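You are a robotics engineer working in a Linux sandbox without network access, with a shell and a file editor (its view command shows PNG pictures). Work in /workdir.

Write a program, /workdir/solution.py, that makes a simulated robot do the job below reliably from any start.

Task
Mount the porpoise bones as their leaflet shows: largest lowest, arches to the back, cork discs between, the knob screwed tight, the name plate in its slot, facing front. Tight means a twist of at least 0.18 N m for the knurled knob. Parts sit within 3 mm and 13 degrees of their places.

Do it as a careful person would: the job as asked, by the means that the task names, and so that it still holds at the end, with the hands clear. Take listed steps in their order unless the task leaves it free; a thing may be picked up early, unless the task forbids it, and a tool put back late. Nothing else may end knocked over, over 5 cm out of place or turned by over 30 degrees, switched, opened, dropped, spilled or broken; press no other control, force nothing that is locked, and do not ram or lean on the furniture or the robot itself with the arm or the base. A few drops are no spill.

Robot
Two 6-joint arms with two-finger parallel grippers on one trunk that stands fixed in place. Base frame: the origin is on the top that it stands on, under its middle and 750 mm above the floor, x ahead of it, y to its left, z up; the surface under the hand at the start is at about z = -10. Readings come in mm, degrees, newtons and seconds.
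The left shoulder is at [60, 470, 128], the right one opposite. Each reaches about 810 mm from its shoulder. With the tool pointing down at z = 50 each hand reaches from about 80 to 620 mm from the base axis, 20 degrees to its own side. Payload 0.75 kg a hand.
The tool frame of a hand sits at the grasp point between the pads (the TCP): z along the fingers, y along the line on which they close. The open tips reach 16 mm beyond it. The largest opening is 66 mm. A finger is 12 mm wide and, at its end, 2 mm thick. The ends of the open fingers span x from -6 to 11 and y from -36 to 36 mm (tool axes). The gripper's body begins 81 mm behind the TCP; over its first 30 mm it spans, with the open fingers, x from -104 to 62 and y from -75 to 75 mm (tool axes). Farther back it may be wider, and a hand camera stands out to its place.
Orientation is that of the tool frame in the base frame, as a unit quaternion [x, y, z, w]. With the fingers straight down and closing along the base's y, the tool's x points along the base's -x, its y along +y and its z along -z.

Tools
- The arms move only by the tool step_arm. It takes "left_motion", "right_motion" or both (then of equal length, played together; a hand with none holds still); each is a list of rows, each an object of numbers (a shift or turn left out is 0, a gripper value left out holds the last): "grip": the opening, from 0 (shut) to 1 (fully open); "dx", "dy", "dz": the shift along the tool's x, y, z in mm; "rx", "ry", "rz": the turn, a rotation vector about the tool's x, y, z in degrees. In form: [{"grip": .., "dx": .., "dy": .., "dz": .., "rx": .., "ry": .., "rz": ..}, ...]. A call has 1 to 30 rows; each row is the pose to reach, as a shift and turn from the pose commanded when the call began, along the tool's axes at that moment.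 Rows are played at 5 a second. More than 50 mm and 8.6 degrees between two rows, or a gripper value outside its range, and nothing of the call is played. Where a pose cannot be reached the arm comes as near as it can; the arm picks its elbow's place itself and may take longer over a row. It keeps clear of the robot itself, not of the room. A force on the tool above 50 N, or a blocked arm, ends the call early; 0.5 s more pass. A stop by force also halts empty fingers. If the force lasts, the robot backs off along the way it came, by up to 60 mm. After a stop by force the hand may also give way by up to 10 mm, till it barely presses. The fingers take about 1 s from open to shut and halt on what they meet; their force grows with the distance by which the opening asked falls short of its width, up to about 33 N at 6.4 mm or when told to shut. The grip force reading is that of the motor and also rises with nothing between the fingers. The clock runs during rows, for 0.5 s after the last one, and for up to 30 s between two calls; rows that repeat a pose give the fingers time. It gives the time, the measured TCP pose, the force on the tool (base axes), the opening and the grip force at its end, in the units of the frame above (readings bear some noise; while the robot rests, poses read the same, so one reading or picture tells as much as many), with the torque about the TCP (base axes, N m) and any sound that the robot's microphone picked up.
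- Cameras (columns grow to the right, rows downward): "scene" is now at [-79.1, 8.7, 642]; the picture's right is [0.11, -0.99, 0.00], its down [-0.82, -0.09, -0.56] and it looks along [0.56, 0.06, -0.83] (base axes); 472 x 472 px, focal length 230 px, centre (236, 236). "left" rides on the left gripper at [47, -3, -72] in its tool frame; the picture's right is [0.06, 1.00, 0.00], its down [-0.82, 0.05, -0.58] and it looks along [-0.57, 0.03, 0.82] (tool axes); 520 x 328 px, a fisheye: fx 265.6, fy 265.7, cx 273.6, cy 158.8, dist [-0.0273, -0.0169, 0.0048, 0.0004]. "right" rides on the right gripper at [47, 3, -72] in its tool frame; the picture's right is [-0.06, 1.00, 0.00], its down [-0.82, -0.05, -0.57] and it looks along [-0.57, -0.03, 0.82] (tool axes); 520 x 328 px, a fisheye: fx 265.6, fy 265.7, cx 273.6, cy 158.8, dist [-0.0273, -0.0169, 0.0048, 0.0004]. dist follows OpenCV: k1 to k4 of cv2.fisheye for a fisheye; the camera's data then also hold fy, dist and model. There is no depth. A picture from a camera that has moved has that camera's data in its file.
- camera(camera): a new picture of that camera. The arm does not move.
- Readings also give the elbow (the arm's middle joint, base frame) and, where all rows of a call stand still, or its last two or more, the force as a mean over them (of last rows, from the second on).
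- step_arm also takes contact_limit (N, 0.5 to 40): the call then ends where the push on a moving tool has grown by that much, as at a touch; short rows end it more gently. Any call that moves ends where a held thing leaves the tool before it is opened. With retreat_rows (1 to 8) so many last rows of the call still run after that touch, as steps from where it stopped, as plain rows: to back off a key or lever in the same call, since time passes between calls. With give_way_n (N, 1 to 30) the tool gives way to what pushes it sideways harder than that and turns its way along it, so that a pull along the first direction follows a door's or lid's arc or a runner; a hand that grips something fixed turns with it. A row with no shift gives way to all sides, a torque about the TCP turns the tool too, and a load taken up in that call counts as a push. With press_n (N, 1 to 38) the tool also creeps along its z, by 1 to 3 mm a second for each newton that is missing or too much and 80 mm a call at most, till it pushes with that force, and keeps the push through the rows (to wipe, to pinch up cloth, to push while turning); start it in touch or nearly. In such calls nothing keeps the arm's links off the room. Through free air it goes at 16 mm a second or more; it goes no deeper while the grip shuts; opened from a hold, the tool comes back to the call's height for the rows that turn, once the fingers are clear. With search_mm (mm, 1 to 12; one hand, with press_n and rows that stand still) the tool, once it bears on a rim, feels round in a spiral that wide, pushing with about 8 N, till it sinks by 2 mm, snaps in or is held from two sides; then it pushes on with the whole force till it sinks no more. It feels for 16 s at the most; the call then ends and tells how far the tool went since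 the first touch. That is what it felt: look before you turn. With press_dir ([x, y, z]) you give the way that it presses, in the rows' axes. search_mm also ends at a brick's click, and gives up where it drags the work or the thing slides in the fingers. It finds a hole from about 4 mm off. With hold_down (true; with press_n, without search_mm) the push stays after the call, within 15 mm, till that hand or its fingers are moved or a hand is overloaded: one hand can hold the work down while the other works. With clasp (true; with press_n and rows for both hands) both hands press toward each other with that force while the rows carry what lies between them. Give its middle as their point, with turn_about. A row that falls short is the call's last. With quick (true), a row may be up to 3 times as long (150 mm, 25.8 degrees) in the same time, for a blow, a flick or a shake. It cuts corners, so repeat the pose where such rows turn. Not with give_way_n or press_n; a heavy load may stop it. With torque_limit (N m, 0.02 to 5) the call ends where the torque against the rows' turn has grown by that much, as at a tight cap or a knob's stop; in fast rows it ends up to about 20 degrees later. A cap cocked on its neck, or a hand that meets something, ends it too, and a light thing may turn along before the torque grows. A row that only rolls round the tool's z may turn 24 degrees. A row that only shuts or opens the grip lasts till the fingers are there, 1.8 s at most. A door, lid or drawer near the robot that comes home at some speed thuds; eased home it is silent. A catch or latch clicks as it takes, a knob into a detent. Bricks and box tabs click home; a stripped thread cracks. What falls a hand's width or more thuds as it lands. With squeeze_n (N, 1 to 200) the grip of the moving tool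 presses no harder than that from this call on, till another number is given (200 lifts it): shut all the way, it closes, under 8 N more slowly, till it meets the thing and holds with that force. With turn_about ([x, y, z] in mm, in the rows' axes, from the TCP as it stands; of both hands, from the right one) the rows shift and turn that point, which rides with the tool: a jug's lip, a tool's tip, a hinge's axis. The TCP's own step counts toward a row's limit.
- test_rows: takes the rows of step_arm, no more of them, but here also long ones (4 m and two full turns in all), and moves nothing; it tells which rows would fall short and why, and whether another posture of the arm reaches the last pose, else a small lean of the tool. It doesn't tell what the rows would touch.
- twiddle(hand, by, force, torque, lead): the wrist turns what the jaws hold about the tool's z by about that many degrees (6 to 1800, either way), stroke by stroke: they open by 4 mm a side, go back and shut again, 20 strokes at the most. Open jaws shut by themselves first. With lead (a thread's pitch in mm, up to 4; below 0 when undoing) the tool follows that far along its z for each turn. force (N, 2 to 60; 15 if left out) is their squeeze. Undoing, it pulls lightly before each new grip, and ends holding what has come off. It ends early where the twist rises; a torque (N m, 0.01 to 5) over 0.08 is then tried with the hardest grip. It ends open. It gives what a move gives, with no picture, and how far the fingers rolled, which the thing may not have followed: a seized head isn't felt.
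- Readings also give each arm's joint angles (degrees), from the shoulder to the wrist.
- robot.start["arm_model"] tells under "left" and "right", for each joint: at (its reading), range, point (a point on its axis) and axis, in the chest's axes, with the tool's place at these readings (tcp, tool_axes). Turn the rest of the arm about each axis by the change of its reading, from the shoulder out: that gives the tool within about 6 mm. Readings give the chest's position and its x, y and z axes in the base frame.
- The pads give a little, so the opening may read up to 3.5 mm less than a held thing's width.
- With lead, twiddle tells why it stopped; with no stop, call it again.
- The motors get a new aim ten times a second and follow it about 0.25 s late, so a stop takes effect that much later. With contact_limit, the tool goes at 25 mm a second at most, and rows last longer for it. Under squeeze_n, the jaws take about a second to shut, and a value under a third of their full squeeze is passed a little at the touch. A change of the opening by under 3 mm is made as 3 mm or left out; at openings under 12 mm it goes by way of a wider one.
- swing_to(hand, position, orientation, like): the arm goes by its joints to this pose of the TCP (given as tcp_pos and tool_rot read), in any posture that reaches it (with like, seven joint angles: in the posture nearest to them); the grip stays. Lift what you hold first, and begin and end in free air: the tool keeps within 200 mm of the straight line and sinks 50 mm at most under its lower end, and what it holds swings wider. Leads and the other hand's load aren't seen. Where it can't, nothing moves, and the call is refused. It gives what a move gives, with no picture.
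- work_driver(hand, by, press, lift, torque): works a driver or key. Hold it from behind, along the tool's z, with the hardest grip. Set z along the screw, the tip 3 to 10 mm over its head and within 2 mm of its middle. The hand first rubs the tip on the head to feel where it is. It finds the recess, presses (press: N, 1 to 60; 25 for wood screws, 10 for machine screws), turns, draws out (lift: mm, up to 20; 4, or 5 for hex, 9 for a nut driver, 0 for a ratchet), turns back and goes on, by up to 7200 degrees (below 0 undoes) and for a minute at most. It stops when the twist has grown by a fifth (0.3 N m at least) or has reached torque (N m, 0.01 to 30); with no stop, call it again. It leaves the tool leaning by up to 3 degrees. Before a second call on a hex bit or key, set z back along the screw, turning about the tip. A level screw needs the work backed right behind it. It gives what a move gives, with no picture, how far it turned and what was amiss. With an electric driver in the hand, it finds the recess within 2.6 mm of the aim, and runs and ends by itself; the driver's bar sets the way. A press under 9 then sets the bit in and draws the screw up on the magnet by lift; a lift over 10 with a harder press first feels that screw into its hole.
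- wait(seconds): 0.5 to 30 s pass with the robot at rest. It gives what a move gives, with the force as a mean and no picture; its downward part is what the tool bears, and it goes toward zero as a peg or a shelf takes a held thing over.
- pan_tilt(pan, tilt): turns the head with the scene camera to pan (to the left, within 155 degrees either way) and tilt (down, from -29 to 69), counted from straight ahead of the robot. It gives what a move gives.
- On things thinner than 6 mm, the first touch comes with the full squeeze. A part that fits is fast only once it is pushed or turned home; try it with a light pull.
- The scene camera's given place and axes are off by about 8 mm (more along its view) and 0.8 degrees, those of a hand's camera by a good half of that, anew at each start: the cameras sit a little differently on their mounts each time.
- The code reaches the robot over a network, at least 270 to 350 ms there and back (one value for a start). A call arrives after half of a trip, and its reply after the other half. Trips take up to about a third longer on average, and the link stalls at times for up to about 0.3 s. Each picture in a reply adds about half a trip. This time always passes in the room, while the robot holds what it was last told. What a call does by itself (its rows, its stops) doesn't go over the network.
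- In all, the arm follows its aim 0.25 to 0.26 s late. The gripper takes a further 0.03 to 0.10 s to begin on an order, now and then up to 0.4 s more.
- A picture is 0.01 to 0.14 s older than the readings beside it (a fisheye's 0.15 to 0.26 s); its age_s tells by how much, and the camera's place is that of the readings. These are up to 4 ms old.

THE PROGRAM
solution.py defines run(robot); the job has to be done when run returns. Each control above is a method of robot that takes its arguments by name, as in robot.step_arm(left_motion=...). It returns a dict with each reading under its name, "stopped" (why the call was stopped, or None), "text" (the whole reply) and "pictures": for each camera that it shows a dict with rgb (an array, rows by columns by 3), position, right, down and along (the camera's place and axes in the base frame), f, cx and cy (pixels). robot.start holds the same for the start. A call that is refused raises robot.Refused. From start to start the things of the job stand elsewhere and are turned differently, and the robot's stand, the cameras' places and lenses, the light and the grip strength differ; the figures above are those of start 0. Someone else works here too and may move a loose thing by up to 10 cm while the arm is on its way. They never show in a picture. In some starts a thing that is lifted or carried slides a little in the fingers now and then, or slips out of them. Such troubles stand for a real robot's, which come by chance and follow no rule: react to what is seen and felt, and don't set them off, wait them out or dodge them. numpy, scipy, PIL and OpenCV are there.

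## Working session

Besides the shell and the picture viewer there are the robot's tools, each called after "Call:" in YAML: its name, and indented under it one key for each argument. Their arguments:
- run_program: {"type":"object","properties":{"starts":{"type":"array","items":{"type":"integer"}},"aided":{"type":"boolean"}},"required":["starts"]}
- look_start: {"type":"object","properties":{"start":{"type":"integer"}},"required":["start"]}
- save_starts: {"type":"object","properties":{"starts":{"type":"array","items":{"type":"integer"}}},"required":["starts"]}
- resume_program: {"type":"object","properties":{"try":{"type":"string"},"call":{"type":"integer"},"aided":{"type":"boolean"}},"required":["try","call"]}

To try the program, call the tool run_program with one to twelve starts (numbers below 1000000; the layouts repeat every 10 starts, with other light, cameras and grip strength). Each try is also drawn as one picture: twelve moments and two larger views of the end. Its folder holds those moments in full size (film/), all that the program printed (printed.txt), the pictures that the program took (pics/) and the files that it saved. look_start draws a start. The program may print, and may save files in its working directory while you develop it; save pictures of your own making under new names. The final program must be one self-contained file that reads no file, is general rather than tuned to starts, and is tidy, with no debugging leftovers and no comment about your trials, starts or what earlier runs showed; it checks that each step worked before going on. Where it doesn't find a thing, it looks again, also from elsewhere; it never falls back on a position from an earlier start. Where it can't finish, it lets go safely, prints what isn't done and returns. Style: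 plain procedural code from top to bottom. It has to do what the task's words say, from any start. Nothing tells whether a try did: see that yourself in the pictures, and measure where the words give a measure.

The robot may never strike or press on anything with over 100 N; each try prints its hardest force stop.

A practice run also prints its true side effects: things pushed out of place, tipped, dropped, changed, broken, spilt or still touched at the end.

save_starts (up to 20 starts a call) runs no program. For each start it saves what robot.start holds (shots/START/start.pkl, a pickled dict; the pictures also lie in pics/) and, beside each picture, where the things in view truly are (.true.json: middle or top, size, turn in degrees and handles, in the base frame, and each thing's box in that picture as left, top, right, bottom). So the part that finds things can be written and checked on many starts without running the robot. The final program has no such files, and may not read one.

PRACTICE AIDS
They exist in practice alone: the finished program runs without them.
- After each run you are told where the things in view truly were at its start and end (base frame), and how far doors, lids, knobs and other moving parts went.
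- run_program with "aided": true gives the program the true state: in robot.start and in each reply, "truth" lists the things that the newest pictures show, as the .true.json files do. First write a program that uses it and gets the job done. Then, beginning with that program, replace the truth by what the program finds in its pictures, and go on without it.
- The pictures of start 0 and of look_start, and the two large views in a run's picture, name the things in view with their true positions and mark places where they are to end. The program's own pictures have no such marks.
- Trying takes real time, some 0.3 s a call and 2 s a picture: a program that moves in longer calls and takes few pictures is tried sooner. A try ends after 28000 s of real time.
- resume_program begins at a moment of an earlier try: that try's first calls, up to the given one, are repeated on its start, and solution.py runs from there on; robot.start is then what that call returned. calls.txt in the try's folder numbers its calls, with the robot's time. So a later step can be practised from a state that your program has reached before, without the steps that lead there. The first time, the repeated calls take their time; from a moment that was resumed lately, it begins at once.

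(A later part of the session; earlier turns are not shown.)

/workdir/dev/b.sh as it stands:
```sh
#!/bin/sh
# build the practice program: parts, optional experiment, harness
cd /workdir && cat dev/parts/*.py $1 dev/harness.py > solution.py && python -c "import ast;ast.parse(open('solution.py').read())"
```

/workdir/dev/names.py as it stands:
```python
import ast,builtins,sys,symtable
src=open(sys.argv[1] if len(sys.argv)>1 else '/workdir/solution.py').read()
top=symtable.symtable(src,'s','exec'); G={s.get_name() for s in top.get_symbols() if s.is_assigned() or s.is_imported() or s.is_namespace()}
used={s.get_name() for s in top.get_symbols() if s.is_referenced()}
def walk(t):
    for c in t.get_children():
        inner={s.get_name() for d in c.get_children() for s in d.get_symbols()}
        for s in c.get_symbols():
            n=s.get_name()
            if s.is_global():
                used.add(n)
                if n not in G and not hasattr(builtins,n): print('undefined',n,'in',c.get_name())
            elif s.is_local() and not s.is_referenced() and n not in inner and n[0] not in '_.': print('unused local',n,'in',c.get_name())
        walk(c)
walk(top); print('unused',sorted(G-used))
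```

```bash
cd /workdir && cat dev/parts/70_pick*
```

```text
# ---------------------------------------------------------------- taking a part

def grasp_of(part, yaw, pitch, along=0.0):
    """The tool's pose in the part's axes, with the fingers' lowest corner at the part's grip depth."""
    x = 3 + 0.075 * np.clip(pitch, -30, 30)
    below = 4 * math.cos(math.radians(pitch)) + (5.5 - abs(x - 3)) * abs(math.sin(math.radians(pitch)))
    return tool_at((0, along, below - part["depth"]), yaw, pitch) @ pose((-x, 0, -12))


def backed(tool, distance):
    return tool @ pose((0, 0, -distance))


def strain(hand, tool):
    """How awkward a tool pose is for the arm; infinite where it cannot be reached."""
    q = posture(hand, tool)
    if q is None:
        return np.inf
    spare = min(100 - abs(q[3]), np.abs(arms[hand]["range"] - q[:, None]).min())
    terms = q[3] / 45, max(0, 35 - q[4]) / 8, max(0, 45 - q[2]) / 10, q[5] / 120, max(0, 14 - spare) / 2.5
    return sum(term ** 2 for term in terms)


def taking_cost(hand, part, grasp, points):
    """How hard it is for the hand to take the part so, among the points; infinite where it cannot."""
    tool, opening = part["pose"] @ grasp, part["width"] + 16
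    bottom = apply(part["pose"], part["points"])[:, 2].min() - max(0, part["depth"] - part["height"])
    tips, body = (apply(tool, block_corners(blocks))[:, 2].min() for blocks in np.split(hand_blocks(opening), [1]))
    cost = strain(hand, tool) if tips > bottom - 0.8 and body > max(bottom, world["floor"]) + 5 else np.inf
    if cost < np.inf:
        cost += strain(hand, backed(tool, 45)) + strain(hand, raised(tool, 40))
        above = points[points[:, 2] > bottom + 1]
        free = min(room(t, width, above) for width in (part["width"], opening) for t in (tool, backed(tool, 20)))
        clear = is_free(hand, backed(tool, 45), opening, 8, points)
        cost += max(0, 6 - free) ** 2 if free > 1.5 and clear else np.inf
    return cost / 3


def release_height(hand, part, grasp, yaw):
    """How far down the rod the hand can take the part: the height of the part's top."""
    points, top = obstacles(part), seat_of(part) + max(0, part["depth"] - part["height"] + 1.5)
    while top < tip_height():
        tool = on_rod(top, yaw) @ grasp
        if posture(hand, tool) is not None and room(tool, part["width"] + 10, points[points[:, 2] > tool[2, 3]]) > 4:
            break
        top += 2
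    return top


def threading_cost(hand, part, grasp, yaw):
    cost = sum(strain(hand, on_rod(tip_height() + part["height"] + more, yaw) @ grasp) for more in (25, -30)) / 2
    if cost < np.inf:
        low = release_height(hand, part, grasp, yaw)
        cost += ((low - seat_of(part)) / 12) ** 2 + strain(hand, on_rod(low, yaw) @ grasp) / 2
    return cost


def grasp_yaws(part):
    """Headings, in the part's axes, from which the fingers can close on it."""
    return {"bone": (45, 135, -45, -135), "plate": (90, -90)}.get(part["kind"], range(0, 360, 15))


def threading_plan(part):
    """The cost, the hand, the grasp and the part's turn on the rod that suit best."""
    points, plans = obstacles(part), [(np.inf, None, None, 0)]
    for hand in HANDS:
        easy = wrap(natural(hand, on_rod(0)[:3, 3]) - heading(on_rod(0)[:3, 0]))
        for pitch in (30, 35, 40, 22, 15):
            for yaw in grasp_yaws(part):
                grasp, turn = grasp_of(part, yaw, pitch), 0 if part["kind"] == "bone" else easy - yaw
                cost = taking_cost(hand, part, grasp, points) + abs(pitch - 30) / 10
                if cost < min(plan[0] for plan in plans):
                    plans.append((cost + threading_cost(hand, part, grasp, turn), hand, grasp, turn))
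    return min(plans, key=lambda plan: plan[0])


def take(hand, part, grasp):
    """Look at the part closely, grip it and lift it."""
    arm, place = arms[hand], middle_of(part)
    debug("take", part["name"], hand, yaw_of(part["pose"] @ grasp), np.degrees(np.arcsin(-(part["pose"] @ grasp)[2, 0])))
    make_way(hand)
    set_opening(hand, min(FULL_OPENING, max(48, part["width"] + 24)))
    yaw, far = yaw_of(part["pose"] @ grasp), 60
    if part["kind"] == "plate":
        yaw, far = yaw + 55 * SIDE[hand], 80
    views = peek(hand, place, [(yaw + turn, pitch, far) for pitch in (0, 10, 20) for turn in (0, 25, -25)])
    travel(hand, backed(part["pose"] @ grasp, 45))
    views.append(look(hand))
    if not measure(part, views, 3, 4, 5):
        raise Trouble(f"the {part['name']} is not where it was")
    set_opening(hand, part["width"] + 16)
    settle(hand, backed(part["pose"] @ grasp, 16), 1.5)
    views.append(look(hand))
    if not measure(part, views, 1, 1, 1) or not measure(dict(part), views[-1:], 0.5, 0, 0, 0.4):
        raise Trouble(f"the {part['name']} is not where it was")
    slide(hand, part["pose"] @ grasp)
    settle(hand, part["pose"] @ grasp, 0.8)
    in_hand = inv(tool_pose(hand)) @ part["pose"]
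    debug("before closing", gap(inv(grasp), in_hand))
    set_opening(hand, 0, 30 if part["kind"] == "plate" else 10)
    if not in_fingers(hand, part):
        raise Trouble(f"the fingers missed the {part['name']}")
    in_hand[1, 3] -= apply(in_hand, grasp[:3, 3] if part["kind"] == "plate" else 0 * UP)[1]
    part["pose"], part["in hand"], arm["held"] = None, in_hand, part
    if part["kind"] == "plate":
        part["sizes"][1:] = 0
    else:
        measure_held(hand, look(hand), 0.7)
    slide(hand, raised(tool_pose(hand), 35))
    measure_held(hand, look(hand))


def let_go(hand):
    """Open the fingers and draw back."""
    arm = arms[hand]
    part, arm["held"] = arm["held"], None
    part["pose"] = tool_pose(hand) @ part["in hand"]
    set_opening(hand, arm["width"] + 13)
    draw_back(hand, 30)


def draw_back(hand, distance):
    """Draw the hand back along its fingers; where it cannot go that way, toward its shoulder."""
    tool = tool_pose(hand)
    inward = -flat(natural(hand, tool[:3, 3]))
    for goal in [pose(inward * back) @ backed(tool, far) for far in (distance, distance / 2) for back in (0, 15, 40, -15)]:
        if posture(hand, goal) is not None:
            slide(hand, goal)
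            return


def free_places(hand, part, grasp):
    """Costs and poses on the board beside the stand where the hand can set the part down, the best first.
    Upright bones and the upright plate are best set down as they are to stand on the stand."""
    points, places, front = obstacles(part), [], heading(on_rod(0)[:3, 0])
    tree = cKDTree(points[:, :2])
    rest = raised(at_rest(part, part["up"]), max(0, part["depth"] - part["height"] + 0.4))
    aligned = part["kind"] not in ROUND and part["up"][2] > 0
    for radius in (135, 160, 185, 210):
        for angle in np.multiply.outer([1, -1], [60, 75, 90, 105, 120]).ravel():
            shift = (on_rod(0)[:3, 3] + flat(front + angle) * radius) * [1, 1, 0]
            for turn in range(-180, 180, 45):
                placed = pose(shift, UP * (front + turn)) @ rest
                free = tree.query(apply(placed, part["points"])[:, :2])[0].min()
                cost = taking_cost(hand, dict(part, pose=placed), grasp, points) if free > 8 else np.inf
                if cost < np.inf:
                    places.append((cost + 30 / free + (angle * SIDE[hand] < 0) + aligned * abs(turn) / 5, placed))
    return sorted(places, key=lambda place: place[0])


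def set_down(hand, placed):
    grasp = inv(arms[hand]["held"]["in hand"])
    travel(hand, raised(placed, 25) @ grasp)
    settle(hand, raised(placed, 5) @ grasp, 1.5)
    slide(hand, raised(placed, -1.5) @ grasp, 3)
    let_go(hand)


def restage(part, plan, present_cost):
    """Move a part that lies awkwardly to where its plan costs less; False if there is no such way."""
    points = obstacles(part)
    grasps = [(taking_cost(hand, part, grasp_of(part, yaw, pitch), points) + abs(pitch) / 10, hand, yaw, pitch)
              for hand in HANDS for pitch in (0, 15, -15, 30) for yaw in grasp_yaws(part)]
    for cost, hand, yaw, pitch in sorted(grasps)[:5]:
        grasp = grasp_of(part, yaw, pitch)
        for _, placed in free_places(hand, part, grasp)[:6] if cost < np.inf else ():
            if plan(dict(part, pose=placed))[0] < min(present_cost - 5, 25):
                take(hand, part, grasp)
                set_down(hand, placed)
                return True
    return False


def tipping_grasps(part):
    """Grasps from over an edge by which a fallen part can be tipped a quarter turn toward upright,
    each with the part's direction that is up after it."""
    up, size = up_of(part["pose"]), np.ptp(part["points"], axis=0)
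    if part["kind"] == "plate" and not up[1]:
        sides = np.array([[0, 1, 0], [0, -1, 0]])
    else:
        sides = flat([0, 90, 180, 270]).round() if up[2] else [UP]
    pad = np.maximum(np.maximum(size / 2 - 12.5, 7.3 - size / 2), 0)
    grasps = []
    for side in sides:
        for closing in (np.cross(up, side), np.cross(side, up)):
            along = -unit(up + side)
            grasp = frame((up + side) * pad - UP * size / 2, [np.cross(closing, along), closing, along])
            grasps.append((grasp @ pose((-3, 0, -12)), side))
    return grasps


def tip_up(part):
    """Tip a fallen part a quarter turn toward upright; False if no hand can."""
    points, ways = obstacles(part), []
    for grasp, up in tipping_grasps(part):
        tipped = dict(part, up=up, width=np.ptp(part["points"] @ grasp[:3, 1]))
        for hand in HANDS:
            cost = taking_cost(hand, tipped, grasp, points)
            for more, placed in free_places(hand, tipped, grasp)[:1] if cost < np.inf else ():
                ways.append((cost + more, hand, grasp, tipped, placed))
    debug("tip up", [(round(way[0]), way[1]) for way in ways])
    if ways:
        _, hand, grasp, tipped, placed = min(ways, key=lambda way: way[0])
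        part.update(tipped)
        take(hand, part, grasp)
        set_down(hand, placed)
    return bool(ways)


def drag_clear(part):
    """Draw a part that no hand can grip out into the open, with the shut fingertips on its top."""
    points, body, up = obstacles(part), apply(part["pose"], part["points"]), up_of(part["pose"])
    tree, height = cKDTree(points[:, :2]), np.ptp(part["points"] @ up)
    way = max(40 * flat(np.arange(0, 360, 20)),
              key=lambda way: sum(tree.query((body + share * way)[:, :2])[0].min() for share in (0.3, 0.6, 1)))
    first = middle_of(part) + UP * height / 2
    last = np.append((first + way)[:2], world["floor"] + height)
    stances = [(strain(hand, tool_at(first, natural(hand, first) + turn, pitch)) + abs(pitch) / 10, hand, turn, pitch)
               for hand in HANDS for turn in (0, 45, -45, 90, -90) for pitch in (0, 15, -15, 30)]
    for _, hand, turn, pitch in sorted(stances):
        start, end = (pose(top) @ grasp_of({"depth": 1}, natural(hand, first) + turn, pitch) for top in (first, last))
        if all(is_free(hand, raised(tool, more), 0, 3, points) for tool in (start, end) for more in (5, 30)):
            debug("drag", hand, first, way)
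            make_way(hand)
            set_opening(hand, 0)
            travel(hand, raised(start, 25))
            settle(hand, raised(start, 8), 1.5)
            slide(hand, start, 3, push=-1.5 * UP)
            slide(hand, end, 4, push=-1.5 * UP)
            slide(hand, raised(end, 30))
            part["pose"] = pose(last - first) @ part["pose"]
            return search(hand, part)
    raise Trouble(f"no hand can get at the {part['name']}")


def planned(part, plan):
    """What the plan chooses for the part, once that stands upright where a hand can take it well."""
    for _ in range(6):
        if part["kind"] == "disc":
            part["depth"] = part["height"] + (2.5 if on_rail(part) else -0.3)
        if part["kind"] == "plate" and not part["read"] and not up_of(part["pose"])[0]:
            read_plate(part)
        if up_of(part["pose"])[2] < 1:
            if not tip_up(part):
                drag_clear(part)
            continue
        cost, *choice = plan(part)
        debug("plan", part["name"], cost, choice[0], choice[2:])
        if cost < 15 or not restage(part, plan, cost):
            if cost < 60:
                return choice
            drag_clear(part)
    raise Trouble(f"no hand can bring the {part['name']} to its place")


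# ---------------------------------------------------------------- threading a part on the rod

def thread(hand, part, turn):
    """Lower the held part over the rod, as far as the hand can go."""
    def tool_for(top, nudge=(0, 0, 0)):
        return on_rod(top, turn + nudge[2]) @ pose((nudge[0], nudge[1], 0)) @ inv(part["in hand"])

    over = tip_height() + part["height"]
    caught = over - (25 if part["kind"] == "bone" else 11) * part["sizes"][0]
    travel(hand, tool_for(over + 20))
    for nudge in ((0, 0, 0), (0, 0, 0), (1, 0, 2), (-1, 0, -2), (0, 1, -1), (0, -1, 1)):
        view = look(hand)
        measure_held(hand, view)
        if not measure_stand([view], 0.5, 0) and not measure_stand([view], 2, 2):
            raise Trouble("the stand is not where it was")
        settle(hand, tool_for(over + 3, nudge))
        low = release_height(hand, part, inv(part["in hand"]), turn)
        for top in [over - depth for depth in (6, 13, 20, 28, 40, 60, 85, 115) if over - depth > low + 4] + [low]:
            short = slide(hand, tool_for(top, nudge), 6 if top > over - 30 else 10)
            debug("  down", round(over - top), short)
            if short[2] < (-4.5 if top > over - 15 else -7):
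                break
        if top - short[2] < max(caught, low + 3):
            return
        debug("stalled", views=[look(hand)], placed=tool_pose(hand) @ part["in hand"], thing=part)
        slide(hand, raised(tool_pose(hand), over + 14 - top + short[2]), 6)
    raise Trouble(f"the {part['name']} does not go over the rod")


def seat_of(part):
    """The height of the part's top when it lies on the parts mounted so far."""
    return world["stand"]["sizes"][1] + part["height"]


def shows_on_rod(hand, part):
    """Look whether the part is on the rod at its seat; the knob may stand higher."""
    loose = part["kind"] == "knob"
    part["pose"], yaw = on_rod(seat_of(part) + 3 * loose), yaw_of(tool_pose(hand))
    views = [look(hand)] + peek(hand, on_rod(0.6 * seat_of(part))[:3, 3], [
        (yaw + more, pitch, far) for far in (110, 140, 170) for pitch in (30, 40) for more in (0, 15, -15)])
    measure_stand(views)
    seat = on_rod(seat_of(part) + 3 * loose)
    spread = [0.5, 0.5, 3 if loose else 1.2, 0, 0, 3 * (part["kind"] == "bone")]
    placed, _, share = fit(part["shape"], seat, part["sizes"], spread, views, search=8 if loose else 5,
                           any_edge=0.4 * loose)
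    debug("seat", gap(seat, placed), share, views=views, placed=placed, thing=part)
    part["pose"] = placed if loose else seat
    return share > (0.4 if part["kind"] == "bone" else 0.52) and (loose or abs(gap(seat, placed)[2]) < 2.7)


def stroke_down(hand, part):
    """Run the fingertips down both sides of the rod, to bring down a part that hangs on it."""
    scale, points = part["sizes"][0], obstacles(part)
    opening, top = 13 * scale + 3, max(tip_height() - 6, seat_of(part) + 12)
    for turn, pitch in [(turn, pitch) for pitch in (48, 54, 42) for turn in (90, 60, 30)]:
        tools = [on_rod(height) @ tool_at(0 * UP, -SIDE[hand] * turn, pitch) @ pose((-8.5, 0, -16))
                 for height in np.linspace(top, seat_of(part) + 1, 8)]
        if all(is_free(hand, tool, opening, 2, points) for tool in [backed(tools[0], 30)] + tools):
            travel(hand, backed(tools[0], 30))
            set_opening(hand, opening)
            settle(hand, backed(tools[0], 20))
            for tool in tools:
                short = slide(hand, tool, 7)
                debug("  stroke down", short)
                if short[2] < -7:
                    break
            slide(hand, raised(tool_pose(hand), 3))
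            draw_back(hand, 35)
            set_opening(hand, FULL_OPENING)
            return


def seat_on_rod(hand, part):
    """See that the part lies at its seat, with a stroke down the rod if it does not; False if that is no help."""
    if shows_on_rod(hand, part):
        return True
    if part["kind"] != "knob":
        stroke_down(hand, part)
    return shows_on_rod(hand, part)


def mount_on_rod(part):
    """Thread a bone or a disc on the rod, unless it has been found to lie there already."""
    if not near_rod(part):
        hand, grasp, turn = planned(part, threading_plan)
        take(hand, part, grasp)
        thread(hand, part, turn)
        let_go(hand)
        if not seat_on_rod(hand, part):
            raise Trouble(f"the {part['name']} does not lie on the part below")
    world["stand"]["sizes"][1] = seat_of(part)
    world["mounted"].append(part)
```

```bash
cd /workdir && cat dev/parts/75_knob* dev/parts/80_plate* dev/parts/90_run*
```

```text
# ---------------------------------------------------------------- the knob

def swept_by_knob_hand():
    """Points under the room that the hand takes while it turns the knob."""
    rings = [ring(radius, z, 40) for radius, z in ((26, 0), (35, 15), (45, 30), (60, 55), (90, 55), (115, 70))]
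    return apply(on_rod(tip_height()), np.vstack(rings))


def holding_plan(hand):
    """The cost and the pose in which the hand best holds the stand down, with its fingertips beside the slot."""
    stand, side, plans = world["stand"], SIDE[hand], [(np.inf, None)]
    points = np.vstack([obstacles(), swept_by_knob_hand()])
    points = points[points[:, 2] > stand["pose"][2, 3] + 2]
    for y, yaw, pitch in grid((38, 46), (50, 60, 70, 80, 90), (35, 40, 45, 50, 54)):
        spot = stand["sizes"][0] * np.array([-28, side * y, 0])
        tool = stand["pose"] @ tool_at(spot, -side * yaw, pitch) @ pose((-8.5, 0, -16))
        cost = strain(hand, raised(tool, -6))
        if cost < np.inf and all(is_free(hand, backed(tool, far), 0, 3, points) for far in (0, 25, 50)):
            plans.append((cost + max(0, 11 - room(tool, 0, points)) ** 2 / 4, tool))
            LOG["holds"] = LOG.get("holds", []) + [(plans[-1][0], hand, y, yaw, pitch, room(tool, 0, points))]  # DEBUG
    return min(plans, key=lambda plan: plan[0])


def hold_stand(hand):
    """Press the stand lightly to the board with the shut fingers, so that it does not turn with the knob."""
    tool = holding_plan(hand)[1]
    if tool is None:
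        raise Trouble(f"the {hand} hand has no room to hold the stand")
    set_opening(hand, 0)
    travel(hand, backed(raised(tool, 3), 50), swept_by_knob_hand())
    slide(hand, raised(tool, 3))
    settle(hand, raised(tool, 3), 1.5)
    slide(hand, raised(tool, -3), 3)
    slide(hand, raised(tool_pose(hand), -1), 0.3, push=-HOLDING_FORCE * UP)
    debug("hold", gap(tool, tool_pose(hand)), LOG["replies"][-1][2][hand + "_wrist_force"])


def free_stand(hand):
    bear(hand, 0 * UP)
    slide(hand, raised(tool_pose(hand), 4))
    draw_back(hand, 50)


def knob_sweep(hand, knob, pitch):
    """How far the hand can swing round the knob on the rod, either way from its easiest heading."""
    placed = on_rod(tip_height() + knob["height"] - 10)
    easy = natural(hand, placed[:3, 3]) - heading(placed[:3, 0])
    points, sweep = obstacles(knob, world["stand"], *world["mounted"]), -10
    while sweep < 90 and all(is_free(hand, placed @ grasp_of(knob, easy + sign * (sweep + 10), pitch), 40, 10, points)
                             for sign in (1, -1)):
        sweep += 10
    return sweep


def knob_plan(knob):
    """The cost, the hand, the grasp, the pitch and the sweep that suit the knob best."""
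    points, plans = obstacles(knob), [(np.inf, None, None, 0, 0)]
    for hand in HANDS:
        easy = natural(hand, on_rod(0)[:3, 3]) - heading(on_rod(0)[:3, 0])
        holding = holding_plan(other_hand(hand))[0]
        for pitch in range(0, 31, 5):
            high = holding / 2 + strain(hand, on_rod(tip_height() + knob["height"] + 20) @ grasp_of(knob, easy, pitch))
            sweep = knob_sweep(hand, knob, pitch) if high < np.inf else 0
            for yaw in range(0, 360, 20) if sweep >= 30 else ():
                grasp = grasp_of(knob, yaw, pitch)
                cost = taking_cost(hand, knob, grasp, points) + high / 2 + (pitch / 10) ** 2 + (90 - sweep) / 6
                plans.append((cost, hand, grasp, pitch, sweep))
    return min(plans, key=lambda plan: plan[0])


def knob_tool(hand, knob, pitch, turn):
    """The tool's pose round the knob on the rod, turned that far from its easiest heading."""
    place = knob["pose"][:3, 3]
    return pose(place) @ grasp_of(knob, natural(hand, place) + turn, pitch)


def set_knob_on(hand, knob, sweep):
    """Lower the held knob over the stud, start it on the thread and open the fingers."""
    over = tip_height() + knob["height"]
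    turn = natural(hand, on_rod(0)[:3, 3]) - yaw_of(on_rod(0) @ inv(knob["in hand"]))
    travel(hand, on_rod(over + 16, turn) @ inv(knob["in hand"]))
    for nudge in ((0, 0, 0), (0, 0, 0), (1.3, 0, 0), (-1.3, 0, 0), (0, 1.3, 0), (0, -1.3, 0)):
        view = look(hand)
        measure_held(hand, view)
        if not measure_stand([view], 0.5, 0) and not measure_stand([view], 2, 2):
            raise Trouble("the stand is not where it was")
        grasp = pose(nudge) @ inv(knob["in hand"])
        settle(hand, on_rod(over + 2, turn) @ grasp, 0.5)
        for depth in (4, 8, 12):
            short = slide(hand, on_rod(over - depth, turn) @ grasp, 4)
            debug("  down", depth, short)
            if short[2] < -4:
                break
        measure_held(hand, look(hand))
        top = (inv(on_rod(0)) @ tool_pose(hand) @ knob["in hand"])[2, 3]
        if top < over - 6:
            break
        slide(hand, raised(tool_pose(hand), over + 12 - top), 6)
    else:
        raise Trouble("the knob does not go over the stud")
    grasp = inv(on_rod(top, turn)) @ tool_pose(hand)
    glide(hand, [on_rod(top, turn - more) @ grasp for more in range(5, sweep - 9, 5)], 25, push=-2 * UP)
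    debug("started", top - over, gap(on_rod(top, turn - sweep + 10) @ grasp, tool_pose(hand)))
    knob["pose"], arms[hand]["held"] = pose(on_rod(top)[:3, 3]), None
    set_opening(hand, knob["width"] + 10)


def swing(hand, knob, pitch, turn, step, **options):
    """Swing the hand round the knob's axis to that turn from its easiest heading."""
    now = wrap(yaw_of(tool_pose(hand)) - natural(hand, knob["pose"][:3, 3]))
    turns = np.linspace(now, turn, 2 + int(abs(turn - now) * 5.3 / step))[1:]
    glide(hand, [knob_tool(hand, knob, pitch, more) for more in turns], step, **options)


def grip_knob(hand, knob, pitch, turn, squeeze):
    """Swing the open fingers back round the knob, see where it is and grip it."""
    swing(hand, knob, pitch, turn, 38)
    views = [look(hand)]
    if not measure(knob, views, 0.8, 0, 0, 0.4) and not measure(knob, views, 2.5, 0, 0, 0.4):
        raise Trouble("the knob is not on the rod")
    settle(hand, knob_tool(hand, knob, pitch, turn), 1.0)
    if abs(set_opening(hand, 0, squeeze) - knob["width"] + 1.5) > 4:
        raise Trouble("the fingers missed the knob")


def turn_knob(hand, knob, pitch, sweep):
    """Give the knob one stroke with a light grip; True if it resists."""
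    grip_knob(hand, knob, pitch, sweep - 5, 13)
    try:
        swing(hand, knob, pitch, 5 - sweep, 38, torque_limit=0.1)
        resists = arms[hand]["twist"] > 0.11
    except Trouble:
        resists = True
    debug(" stroke", gap(knob_tool(hand, knob, pitch, 5 - sweep), tool_pose(hand)), arms[hand]["twist"], truly("knob", "stand", "leaflet"))
    set_opening(hand, knob["width"] + 10)
    return resists


def tighten(hand, knob, pitch):
    """Turn the knob on in small steps with a firm grip, as long as it resists; True once it is tight."""
    grip_knob(hand, knob, pitch, 28, 200)
    twists = []
    for turn in range(25, -30, -3):
        swing(hand, knob, pitch, turn, 10)
        twists.append(arms[hand]["twist"])
        twist = sum(twists[-3:]) / 3
        look(hand); debug(" tight", turn, gap(knob_tool(hand, knob, pitch, turn), tool_pose(hand)), twists[-1], truly("knob", "stand"))  # DEBUG
        if twist > FINAL_TWIST or (len(twists) > 3 and twist < 0.09):
            break
    set_opening(hand, knob["width"] + 10)
    return twist > LEAST_TWIST


def mount_knob(knob):
    """Set the knob on the rod's stud, unless it is there already, and screw it tight while the stand is held."""
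    if near_rod(knob):
        hand, pitch, sweep = knob["turned by"]
        make_way(hand)
        set_opening(hand, knob["width"] + 16)
        travel(hand, raised(knob_tool(hand, knob, pitch, 0), 25))
        slide(hand, knob_tool(hand, knob, pitch, 0))
    else:
        hand, grasp, pitch, sweep = planned(knob, knob_plan)
        knob["turned by"] = hand, pitch, sweep
        take(hand, knob, grasp)
        set_knob_on(hand, knob, sweep)
    checkpoint("knob on")  # DEBUG
    hold_stand(other_hand(hand))
    for _ in range(2200 // (sweep - 5)):
        if turn_knob(hand, knob, pitch, sweep) and tighten(hand, knob, pitch):
            break
    else:
        raise Trouble("the knob does not get tight")
    checkpoint("knob tight"); globals().get("more_twist", lambda *a: 0)(hand, knob, pitch)  # DEBUG
    free_stand(other_hand(hand))
    draw_back(hand, 30)
    world["mounted"].append(knob)


# ---------------------------------------------------------------- the name plate

def in_slot(plate):
    return world["stand"]["pose"] @ pose((SLOT_X * plate["sizes"][0], 0, plate["height"]))


def slot_corner(hand, plate):
    """The corner of the slot's mouth, and that of the plate's foot, which lie in front and away from the hand."""
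    x, y, height = plate["sizes"][0] * np.array([-2, -32.8 * SIDE[hand], SLOT_TOP])
    corner = pose((x, y, -plate["height"]))
    return raised(in_slot(plate) @ corner, height), corner


def over_slot(hand, plate, x, y, z, dip, lean):
    """The plate's pose with its corner that far back, toward the hand and up from the slot's corner,
    with the corner dipped and the top leaning to the front."""
    mouth, corner = slot_corner(hand, plate)
    return mouth @ pose((x, y * SIDE[hand], z), (dip * SIDE[hand], -lean, 0)) @ inv(corner)


def lettering(plate, placed, view):
    """How plainly the picture shows letters where the name would be, with the plate at that pose."""
    camera = camera_of(view)
    band = apply(placed, plate["sizes"][0] * grid([-2], np.arange(-26, 26, 0.5), [-5, -6.5, -8, -9.5]))
    uv = pixels(view, apply(inv(camera), band)).reshape(-1, 4, 2)
    clear = ndimage.minimum_filter1d(sample(clear_part(view), uv, cv2.INTER_NEAREST), 15, axis=0) > 0
    if unit(band.mean(0) - camera[:3, 3]) @ placed[:3, 0] < 0.25 or clear.mean() < 0.3:
        return 0.0
    light = np.log(sample(view["rgb"], uv) @ LIGHT + 10)
    ripple = ndimage.gaussian_filter1d(light, 1.2, axis=0) - ndimage.gaussian_filter1d(light, 5, axis=0)
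    return np.median(np.abs(ripple[clear]))


def read_plate(plate):
    """Tell the standing plate's front and top from where its name is: its outline is the same four ways round."""
    place, views = middle_of(plate), []
    hand = nearer_hand(place)
    make_way(hand)
    set_opening(hand, FULL_OPENING)
    ahead = natural(hand, place) + wrap(heading(plate["pose"][:3, 0]) - natural(hand, place), 180)
    middle = pose(-UP * plate["height"] / 2)
    flips = middle @ pose(turn=[(0, 0, 0), (180, 0, 0), (0, 180, 0), (0, 0, 180)]) @ inv(middle)
    for yaw in sorted((ahead, ahead + 180), key=lambda yaw: abs(wrap(yaw))):
        views += peek(hand, place, [(yaw + turn, pitch, far) for turn in (0, 20, -20, 40, -40)
                                    for pitch in (30, 20, 10) for far in (60, 80)])
        if not measure(plate, views, 3, 0, 5):
            raise Trouble("the name plate is not where it was")
        scores = [max(lettering(plate, plate["pose"] @ flip, view) for view in views) for flip in flips]
        debug("read", 1000 * np.array(scores))
        if max(scores) > 0.02:
            break
    plate["pose"], plate["read"] = plate["pose"] @ flips[np.argmax(scores)], True


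def plate_plan(plate):
    """The cost, the hand and the grasp that suit the plate best."""
    points, plans = obstacles(plate), []
    for hand in HANDS:
        for pitch in (50, 45, 40, 35):
            for along in (14, 22):
                grasp = grasp_of(plate, -90 * SIDE[hand], pitch, along * SIDE[hand])
                tools = [in_slot(plate) @ grasp] + [over_slot(hand, plate, 0, 0, z, 7, 0) @ grasp for z in (-7, 0)]
                free = min(room(tool, 14, points[points[:, 2] > tool[2, 3]]) for tool in tools)
                cost = taking_cost(hand, plate, grasp, points) + strain(hand, tools[0]) + max(0, 8 - free) ** 2
                plans.append((cost / 2 if free > 2 else np.inf, hand, grasp))
                LOG["plans"] = LOG.get("plans", []) + [(plans[-1][0], hand, pitch, along, free)]  # DEBUG
    return min(plans, key=lambda plan: plan[0])


def slot_plate(hand, plate):
    """Lead one lower corner of the held plate into the slot, then right the plate about that corner."""
    def tool_for(*place):
        return over_slot(hand, plate, *place) @ inv(plate["in hand"])

    def reached():
        mouth, corner = slot_corner(hand, plate)
        debug("  corner", (inv(mouth) @ tool_pose(hand) @ plate["in hand"] @ corner)[:3, 3] * [1, SIDE[hand], 1], truly("plate", "stand"))
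        return (inv(mouth) @ tool_pose(hand) @ plate["in hand"] @ corner)[:3, 3] * [1, SIDE[hand], 1]

    def force(x, y, z):
        return in_slot(plate)[:3, :3] @ [x, y * SIDE[hand], z]

    travel(hand, backed(tool_for(2, 6, 9, 7, 12), 25))
    views = [look(hand)]
    for x in (2.3, 2.3, 0.8, 3.8, 1.5, 3):
        slide(hand, tool_for(x, 6, 6, 7, 12))
        view = look(hand)
        measure_held(hand, view)
        if not measure_stand(views + [view], 1, 1):
            raise Trouble("the stand is not where it was")
        views = []
        settle(hand, tool_for(x, 6, 3, 7, 12), 0.7)
        slide(hand, tool_for(x, 6, -2, 7, 12), 2)
        reached()  # DEBUG
        bear(hand, force(-0.6, 0, -3))
        _, y, z = reached()
        slide(hand, tool_for(0, y, min(z, -2), 7, 0), 8, push=force(-0.3, 0, -3))
        slide(hand, tool_for(0, 0, min(reached()[2], -4), 7, 0), 3, push=force(0, -2, -2))
        _, y, z = reached()
        if z < -3:
            slide(hand, tool_for(0, y, -SLOT_TOP * plate["sizes"][0], 0, 0), 6, push=force(0, -1.5, -2))
            reached()  # DEBUG
            if gap(in_slot(plate), tool_pose(hand) @ plate["in hand"])[2] < 4:
                return bear(hand, 0 * UP)
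        bear(hand, 0 * UP)
        slide(hand, raised(tool_pose(hand), 6 - z), 5)
    raise Trouble("the name plate does not go into the slot")


def mount_plate(plate):
    """Take the name plate, set it in its slot and see that it sits there."""
    check_stand(nearer_hand(middle_of(plate)))
    hand, grasp = planned(plate, plate_plan)
    take(hand, plate, grasp)
    slot_plate(hand, plate)
    let_go(hand)
    plate["pose"], plate["sizes"][1] = in_slot(plate), SLOT_TOP * plate["sizes"][0]
    set_opening(hand, 40)
    yaw, views = heading(plate["pose"][:3, 0]), []
    for turn in (55, 15):
        views += peek(hand, plate["pose"][:3, 3], [(yaw - SIDE[hand] * (turn + more), pitch, far) for far in (90, 120)
                                                   for pitch in (30, 20, 40) for more in (0, 15, -15)])
    measure_stand(views)
    if not measure(plate, views, 1.5, 2, 1):
        raise Trouble("the name plate does not show in its slot")
    error = gap(in_slot(plate), plate["pose"])
    debug("plate", error, truly("plate", "stand"))
    if np.linalg.norm(error[:3]) > 2.5 or np.linalg.norm(error[3:]) > 6:
        raise Trouble("the name plate does not sit in its slot")
    world["mounted"].append(plate)


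# ---------------------------------------------------------------- the job

def free_hand(hand):
    """Set down what the hand still holds, open it and draw it back."""
    arm = arms[hand]
    part = arm["held"]
    if part and in_fingers(hand, part):
        placed = tool_pose(hand) @ part["in hand"]
        clear = on_rod(tip_height() + part["height"])[2, 3] - placed[2, 3] if near_rod(dict(part, pose=placed)) else 0
        slide(hand, raised(tool_pose(hand), max(0, clear + 15)), 6)
        places = free_places(hand, part, inv(part["in hand"]))
        if not places:
            raise Trouble(f"there is no place to set the {part['name']} down")
        set_down(hand, places[0][1])
    elif np.linalg.norm(gap(tool_pose(hand), home(hand))[:3]) > 30:
        if part:
            part["pose"], arm["held"] = tool_pose(hand) @ part["in hand"], None
        set_opening(hand, arm["width"] + 12 * arm["shut"])
        draw_back(hand, 30)


def recover(part):
    """After a failed step, free the hands and see where the stand and the part are now."""
    for hand in HANDS:
        free_hand(hand)
    hand = nearer_hand((on_rod(0) if part["pose"] is None else part["pose"])[:3, 3])
    threaded = near_rod(part)
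    check_stand(hand)
    if not (threaded and seat_on_rod(hand, part)):
        search(hand, part)


def mount(part):
    """Mount one part, trying again after troubles; False if it cannot be done."""
    for attempt in range(6):
        try:
            if attempt or part["pose"] is None:
                recover(part)
            checkpoint(part["name"])  # DEBUG
            {"knob": mount_knob, "plate": mount_plate}.get(part["kind"], mount_on_rod)(part)
            return True
        except Trouble as trouble:
            debug("TROUBLE", trouble); checkpoint("trouble"); print(LOG["calls"], end=" ")  # DEBUG
            print(f"{part['name']}: {trouble}")
            if "not found" in str(trouble) or "no hand" in str(trouble): break  # DEBUG
    return False


def finish():
    """Leave both hands empty and clear of the work."""
    for hand in HANDS:
        try:
            free_hand(hand)
            travel(hand, home(hand))
        except Trouble as trouble:
            print(trouble)


def run(robot):
    begin(robot)
    try:
        parts = survey()
    except Trouble as trouble:
        print(f"Nothing is mounted: {trouble}")
        return finish()
    world["parts"] = parts  # DEBUG
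    while parts and mount(parts[0]):
        parts.pop(0)
    finish()
    print("Not done: " + ", ".join(part["name"] for part in parts) if parts else "All parts are mounted.")
```

```bash
cd /workdir && cat dev/parts/00_head.py dev/parts/05_debug.py dev/parts/40_move.py; ls dev/x*.py
```

```text
"""Mount the porpoise tail: six bones with cork discs between them, the knob, the name plate.

Lengths are in mm, angles in degrees, poses are 4 x 4 matrices in the base frame.
"""
import math

import cv2
import numpy as np
from scipy import ndimage
from scipy.spatial import cKDTree
from scipy.spatial.transform import Rotation

HANDS = ("left", "right")
SIDE = {"left": 1, "right": -1}
JOINTS = [0, 1, 3, 4, 5, 6]
UP = np.array([0.0, 0.0, 1.0])
FULL_OPENING = 66.0
STIFFNESS = np.array([32, 225, 220, 55, 70, 10])   # of the joints, in N m per radian

# The stand at scale 1, from the middle of its wooden block's top face.
ROD_TIP, COLLAR_TOP, SLOT_X, SLOT_TOP, BOARD_TOP = 177.0, 9.1, -50.4, 8.2, -22.0
RAIL_TOP = 9.0   # the rail that the discs lie on, over the board

ROUND = ("disc", "knob")   # the kinds of part that look the same from all sides

# The twist on the knob as read at the wrist, in N m: the least that counts (the 0.18 asked for, the
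# joint's friction and a margin), and the one at which the hand stops turning.
LEAST_TWIST, FINAL_TWIST = 0.26, 0.32
HOLDING_FORCE = 7   # N with which the other hand holds the stand down meanwhile

arms = {}    # per hand: joint model, calibration, last command and last readings
world = {}   # the robot and what is known of the things on the board


class Trouble(Exception):
    """A step did not work out; the message tells why."""

import pickle  # DEBUG
np.set_printoptions(precision=1, suppress=True, linewidth=200)  # DEBUG
LOG = {"events": [], "lines": []}  # DEBUG
def debug(*words, views=None, placed=None, thing=None):  # DEBUG
    text = " ".join(f"{w:.2f}" if isinstance(w, float) else str(w) for w in words)  # DEBUG
    LOG["lines"].append(f"[{LOG.get('calls', 0)}] " + text)  # DEBUG
    if views is not None:  # DEBUG
        LOG["events"].append(dict(line=len(LOG["lines"]) - 1, views=views, placed=placed, shape=thing["shape"].__name__, sizes=thing["sizes"].copy(),  # DEBUG
                                  stand=(world["stand"]["pose"].copy(), world["stand"]["sizes"].copy()) if "stand" in world else None))  # DEBUG

def checkpoint(tag):  # DEBUG
    w = {k: v for k, v in world.items() if k not in ("robot", "views")}  # DEBUG
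    for t in w["things"]:  # DEBUG
        if "shape" in t: t["shape"] = t["shape"].__name__  # DEBUG
    pickle.dump((arms, w), open(f"state{LOG.get('calls', 0)}.pkl", "wb"))  # DEBUG
    for t in w["things"]:  # DEBUG
        if "shape" in t: t["shape"] = globals()[t["shape"]]  # DEBUG
    debug("checkpoint", tag)  # DEBUG
def restore(robot, path):  # DEBUG
    a, w = pickle.load(open(path, "rb"))  # DEBUG
    arms.update(a); world.update(w); world["robot"] = robot  # DEBUG
    LOG["calls"] = int(path.split("state")[-1][:-4])  # DEBUG
    for t in w["things"]:  # DEBUG
        if "shape" in t: t["shape"] = globals()[t["shape"]]  # DEBUG
def truly(*words):  # DEBUG
    r = ([r[2] for r in LOG.get("replies", []) if "truth" in r[2]] or [{}])[-1]  # DEBUG
    return " ".join("%s(%d,%d,%d y%d t%d)" % (w[:5], *t["centre"][:2], t["foot_top_z"][0], t["yaw"], t["tilt"]) for w in words for t in r.get("truth", []) if w in t["name"])  # DEBUG

# ---------------------------------------------------------------- moving

def note(reply):
    """Keep the readings of a reply."""
    for hand in HANDS:
        arm = arms[hand]
        told = pose(reply[hand + "_tcp_pos"], Rotation.from_quat(reply[hand + "_tool_rot"]).as_rotvec(degrees=True))
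        arm["q"] = solve(hand, told, np.array(reply[hand + "_joint angles"])[JOINTS])
        arm["width"], arm["twist"] = reply[hand + "_gripper_width"], -told[:3, 2] @ reply[hand + "_torque"]
    return reply


def begin(robot):
    start = robot.start
    chest = np.array(start["chest position"])
    for hand in HANDS:
        model, picture = start["arm_model"][hand], start["pictures"][hand]
        tcp = frame(chest + model["tcp"], model["tool_axes"])
        mount = inv(tcp) @ told_camera(picture)
        arms[hand] = {"at": np.array(model["at"])[JOINTS], "range": np.array(model["range"])[JOINTS],
                      "axis": unit(np.array(model["axis"])[JOINTS]), "tcp": tcp,
                      "point": np.array(model["point"])[JOINTS] + chest, "told mount": mount,
                      "mount": mount, "offset": np.zeros(6), "trim": np.zeros(6), "held": None, "shut": False}
    note(start)
    for hand in HANDS:
        arms[hand]["aim"] = arms[hand]["q"] + lag(hand, arms[hand]["q"])[0]
    world.update({"robot": robot, "things": [], "mounted": [], "floor": 0.0, "fixed points": robot_points()})


def rest_here(hand):
    """Command the arm to where it stands, so that its command is known again."""
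    arm = arms[hand]
    arm["aim"] = arm["q"] + lag(hand, arm["q"])[0]
    arm["trim"] = np.zeros(6)
    t = read_pose(hand, arm["aim"])
    try:
        note(world["robot"].swing_to(hand=hand, position=t[:3, 3].tolist(),
                                     orientation=Rotation.from_matrix(t[:3, :3]).as_quat().tolist(),
                                     like=np.insert(arm["aim"], 2, 0).tolist()))
    except world["robot"].Refused:
        arm["aim"] = arm["q"].copy()


def play(hand, aims, grip=None, **options):
    """Command the joint postures, one row each. Raises Trouble if the robot stops short."""
    arm = arms[hand]
    for first in range(0, len(aims), 30):
        part = aims[first:first + 30]
        steps = inv(read_pose(hand, arm["aim"])) @ read_pose(hand, part)
        rows = [dict(zip(("dx", "dy", "dz", "rx", "ry", "rz"), row.tolist()))
                for row in np.hstack([steps[:, :3, 3], turn_of(steps)]).round(5)]
        if grip is not None:
            rows = [dict(row, grip=grip) for row in rows]
        try:
            reply = note(world["robot"].step_arm(**{hand + "_motion": rows}, **options))
        except world["robot"].Refused as refusal:
            reply = {"stopped": str(refusal), "text": ""}
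        arm["aim"] = part[-1]
        if reply["stopped"] or "out of reach" in reply["text"]:
            debug("stop", hand, reply["stopped"], reply.get(hand + "_torque"), reply.get(hand + "_wrist_force"))
            rest_here(hand)
            raise Trouble(f"the {hand} arm stopped: {reply['stopped'] or 'out of reach'}")


def set_opening(hand, width, squeeze=8):
    """Open or shut the fingers; returns the opening reached."""
    grip, arms[hand]["shut"] = float(np.clip(width / FULL_OPENING, 0, 1)), width == 0
    play(hand, np.tile(arms[hand]["aim"], (3, 1)), grip, squeeze_n=squeeze)
    return arms[hand]["width"]


def spaced(hand, corners, step):
    """Postures along straight joint moves through the corners, about step mm apart at the tool."""
    path = [corners[0][None]]
    for a, b in zip(corners, corners[1:]):
        tools = read_pose(hand, np.linspace(a, b, 9))
        moves = gap(tools[:-1], tools[1:])
        longest = max(np.linalg.norm(moves[:, :3], axis=1).max(), 5 * np.linalg.norm(moves[:, 3:], axis=1).max())
        path.append(np.linspace(a, b, 2 + int(8 * longest / step))[1:])
    return np.vstack(path)


def follow(hand, corners, step, push=(0, 0, 0), **options):
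    """Move through the postures, leading each joint by its droop, its friction and the push."""
    arm = arms[hand]
    path = spaced(hand, [arm["q"]] + list(corners), step)
    if len(path) > 3:
        path = np.insert(path, [1, -1], [0.6 * path[0] + 0.4 * path[1], 0.4 * path[-2] + 0.6 * path[-1]], axis=0)
    way = np.diff(path, axis=0)
    way[-1] = path[-1] - path[max(-4, -len(path))]
    droop, friction = lag(hand, path[1:])
    lead = droop + arm["trim"] + friction * np.clip(way / 0.06, -1, 1) + wind_up(hand, path[1:], push)
    play(hand, spaced(hand, [arm["aim"], *(path[1:] + lead)], 42)[1:], **options)


def bear(hand, force, rows=5):
    """Let the fingertips, where they are, come to push with the force (N, base axes)."""
    arm = arms[hand]
    aim = arm["q"] + lag(hand, arm["q"])[0] + arm["trim"] + wind_up(hand, arm["q"], force)
    play(hand, np.linspace(arm["aim"], aim, rows + 1)[1:])


def settle(hand, goal, tolerance=0.8, tries=7):
    """In free air, aim again and again until the tool is at the goal."""
    arm, q = arms[hand], posture(hand, goal)
    if q is None:
        raise Trouble(f"the {hand} hand cannot reach its place")
    for attempt in range(tries):
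        error = gap(tool_pose(hand), goal)
        if np.linalg.norm(error[:3]) < tolerance * (1 + attempt / 6) and np.linalg.norm(error[3:]) < 0.8:
            break
        follow(hand, [q], 12)
        arm["trim"] = np.clip(arm["trim"] + 0.35 * (q - arm["q"]), -0.5, 0.5)


def glide(hand, tools, step, **options):
    """Move the tool through the poses."""
    corners = [posture(hand, tool) for tool in tools]
    if any(q is None for q in corners):
        raise Trouble(f"the {hand} hand cannot reach its place")
    follow(hand, corners, step, **options)


def slide(hand, goal, step=10, **options):
    """Move the tool in a straight line; returns the shift by which it falls short."""
    start = tool_pose(hand)
    move = gap(start, goal)
    shares = np.linspace(0, 1, 2 + int(max(np.linalg.norm(move[:3]) / 15, np.linalg.norm(move[3:]) / 6)))[1:, None]
    tools = pose(turn=move[3:] * shares) @ start
    tools[:, :3, 3] = start[:3, 3] + move[:3] * shares
    glide(hand, tools, step, **options)
    return goal[:3, 3] - tool_pose(hand)[:3, 3]


def home(hand):
    return tool_at((170, 400 * SIDE[hand], 270), -30 * SIDE[hand], 20)


def detour(hand, q, height, back):
    """A posture like q with the tool at least that high and drawn back toward the shoulder."""
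    t = tool_pose(hand, q)
    t[2, 3] = max(t[2, 3], height)
    inward = unit((arms[hand]["point"][0] - t[:3, 3]) * [1, 1, 0])
    for extra in (0, 25, 50, 100):
        found = posture(hand, pose(inward * (back + extra)) @ t)
        if found is not None:
            return found
    return q


def travel(hand, goal, *avoid):
    """Move to the goal by the first of several ways that keeps well clear of all things and of the points to avoid."""
    arm, end = arms[hand], posture(hand, goal)
    if end is None:
        raise Trouble(f"the {hand} hand cannot reach its place")
    start, points = arm["q"], np.vstack([obstacles(), *avoid])
    ways = [[]]
    for back in (0, 70, 140):
        for height in (80, 140, 210, 280):
            a, b = detour(hand, start, height, back), detour(hand, end, height, back)
            first, last = detour(hand, start, 80, 0), detour(hand, end, 80, 0)
            ways += [[a], [b], [a, b], [first, a, b, last]]
    ways += [[detour(hand, start, height, back), posture(hand, home(hand)), detour(hand, end, height, back)]
             for height in (140, 280) for back in (0, 70)]
    at_ends = path_room(hand, np.array([start, end]), points, arm["width"])
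    best, best_way = -np.inf, None
    for way in ways:
        path = spaced(hand, [start] + way + [end], 14)
        steps = np.arange(len(path))
        wanted = np.minimum(20, np.minimum(at_ends[0] - 3 + steps, at_ends[1] - 3 + steps[::-1]))
        spare = (path_room(hand, path, points, arm["width"]) - np.maximum(wanted, 1))[1:].min()
        if spare > best:
            best, best_way = spare, way
        if best >= 0:
            break
    if best < -10:
        raise Trouble(f"the {hand} hand has no free way")
    arm["trim"] *= 0.5
    follow(hand, best_way + [end], 32)
    if np.linalg.norm(gap(tool_pose(hand), goal)[:3]) > 20:
        rest_here(hand)
        raise Trouble(f"the {hand} hand did not get to its place")


def other_hand(hand):
    return HANDS[hand == HANDS[0]]


def make_way(hand):
    """Send the other hand home, out of this one's way."""
    other = other_hand(hand)
    if np.linalg.norm(gap(tool_pose(other), home(other))[:3]) > 30:
        travel(other, home(other))

dev/x1.py
dev/x1full.py
dev/x2.py
dev/x3.py
dev/x4.py
dev/x5.py
```

```bash
cd /workdir && dev/b.sh && python dev/names.py | grep -v "unused local"; wc -l solution.py; cat dev/x5.py | head -40
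```

```text
unused ['restore']
2077 solution.py
def run(robot):
    bones, discs, knob, plate = setup(robot)
    stand = world["stand"]; s = stand["sizes"][0]
    z = COLLAR_TOP * s
    for k in range(6):
        z += bones[k]["height"]; world["mounted"].append(new_bone(on_rod(z), s, k)); z += 4.8 * s
    checkpoint("set up")
    def tr():
        r = [r for r in LOG["replies"] if "truth" in r[2]][-1][2]
        return [(t["name"][:4], t["centre"][:2], t["yaw"], t["foot_top_z"][0]) for t in r.get("truth", []) if "knob" in t["name"] or "stand" in t["name"]]
    try:
        hand, grasp = plate_plan(plate)
        take(hand, plate, grasp, 30)
        plate["sizes"][1] = 0
        checkpoint("plate held")
        slot_plate(hand, plate)
        travel(hand, home(hand))
    except Trouble as e:
        debug("TROUBLE", e); print(e)
        if arms[hand]["held"]: let_go(hand)
    hand, grasp, pitch, sweep = knob_plan(knob)
    other = HANDS[hand == "left"]
    take(hand, knob, grasp, 10)
    hold_stand(other)
    set_knob_on(hand, knob, pitch, sweep)
    for stroke in range(24):
        checkpoint("stroke")
        grip_knob(hand, knob, pitch, sweep - 5, 12)
        try:
            swing(hand, knob, pitch, sweep - 5, 5 - sweep, 40, torque_limit=0.12)
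        except Trouble as e:
            debug("STOP", tr()); break
        debug(" stroke", gap(knob_tool(hand, knob, pitch, 5 - sweep), tool_pose(hand)), arms[hand]["twist"], tr())
        set_opening(hand, knob["width"] + 10)
    set_opening(hand, knob["width"] + 10)
    checkpoint("seated")
    grip_knob(hand, knob, pitch, 30, 30)
    for a in range(30, -30, -4):
        swing(hand, knob, pitch, a, a - 4, 10)
        debug(" tight", a - 4, gap(knob_tool(hand, knob, pitch, a - 4), tool_pose(hand)), arms[hand]["twist"], tr())
```

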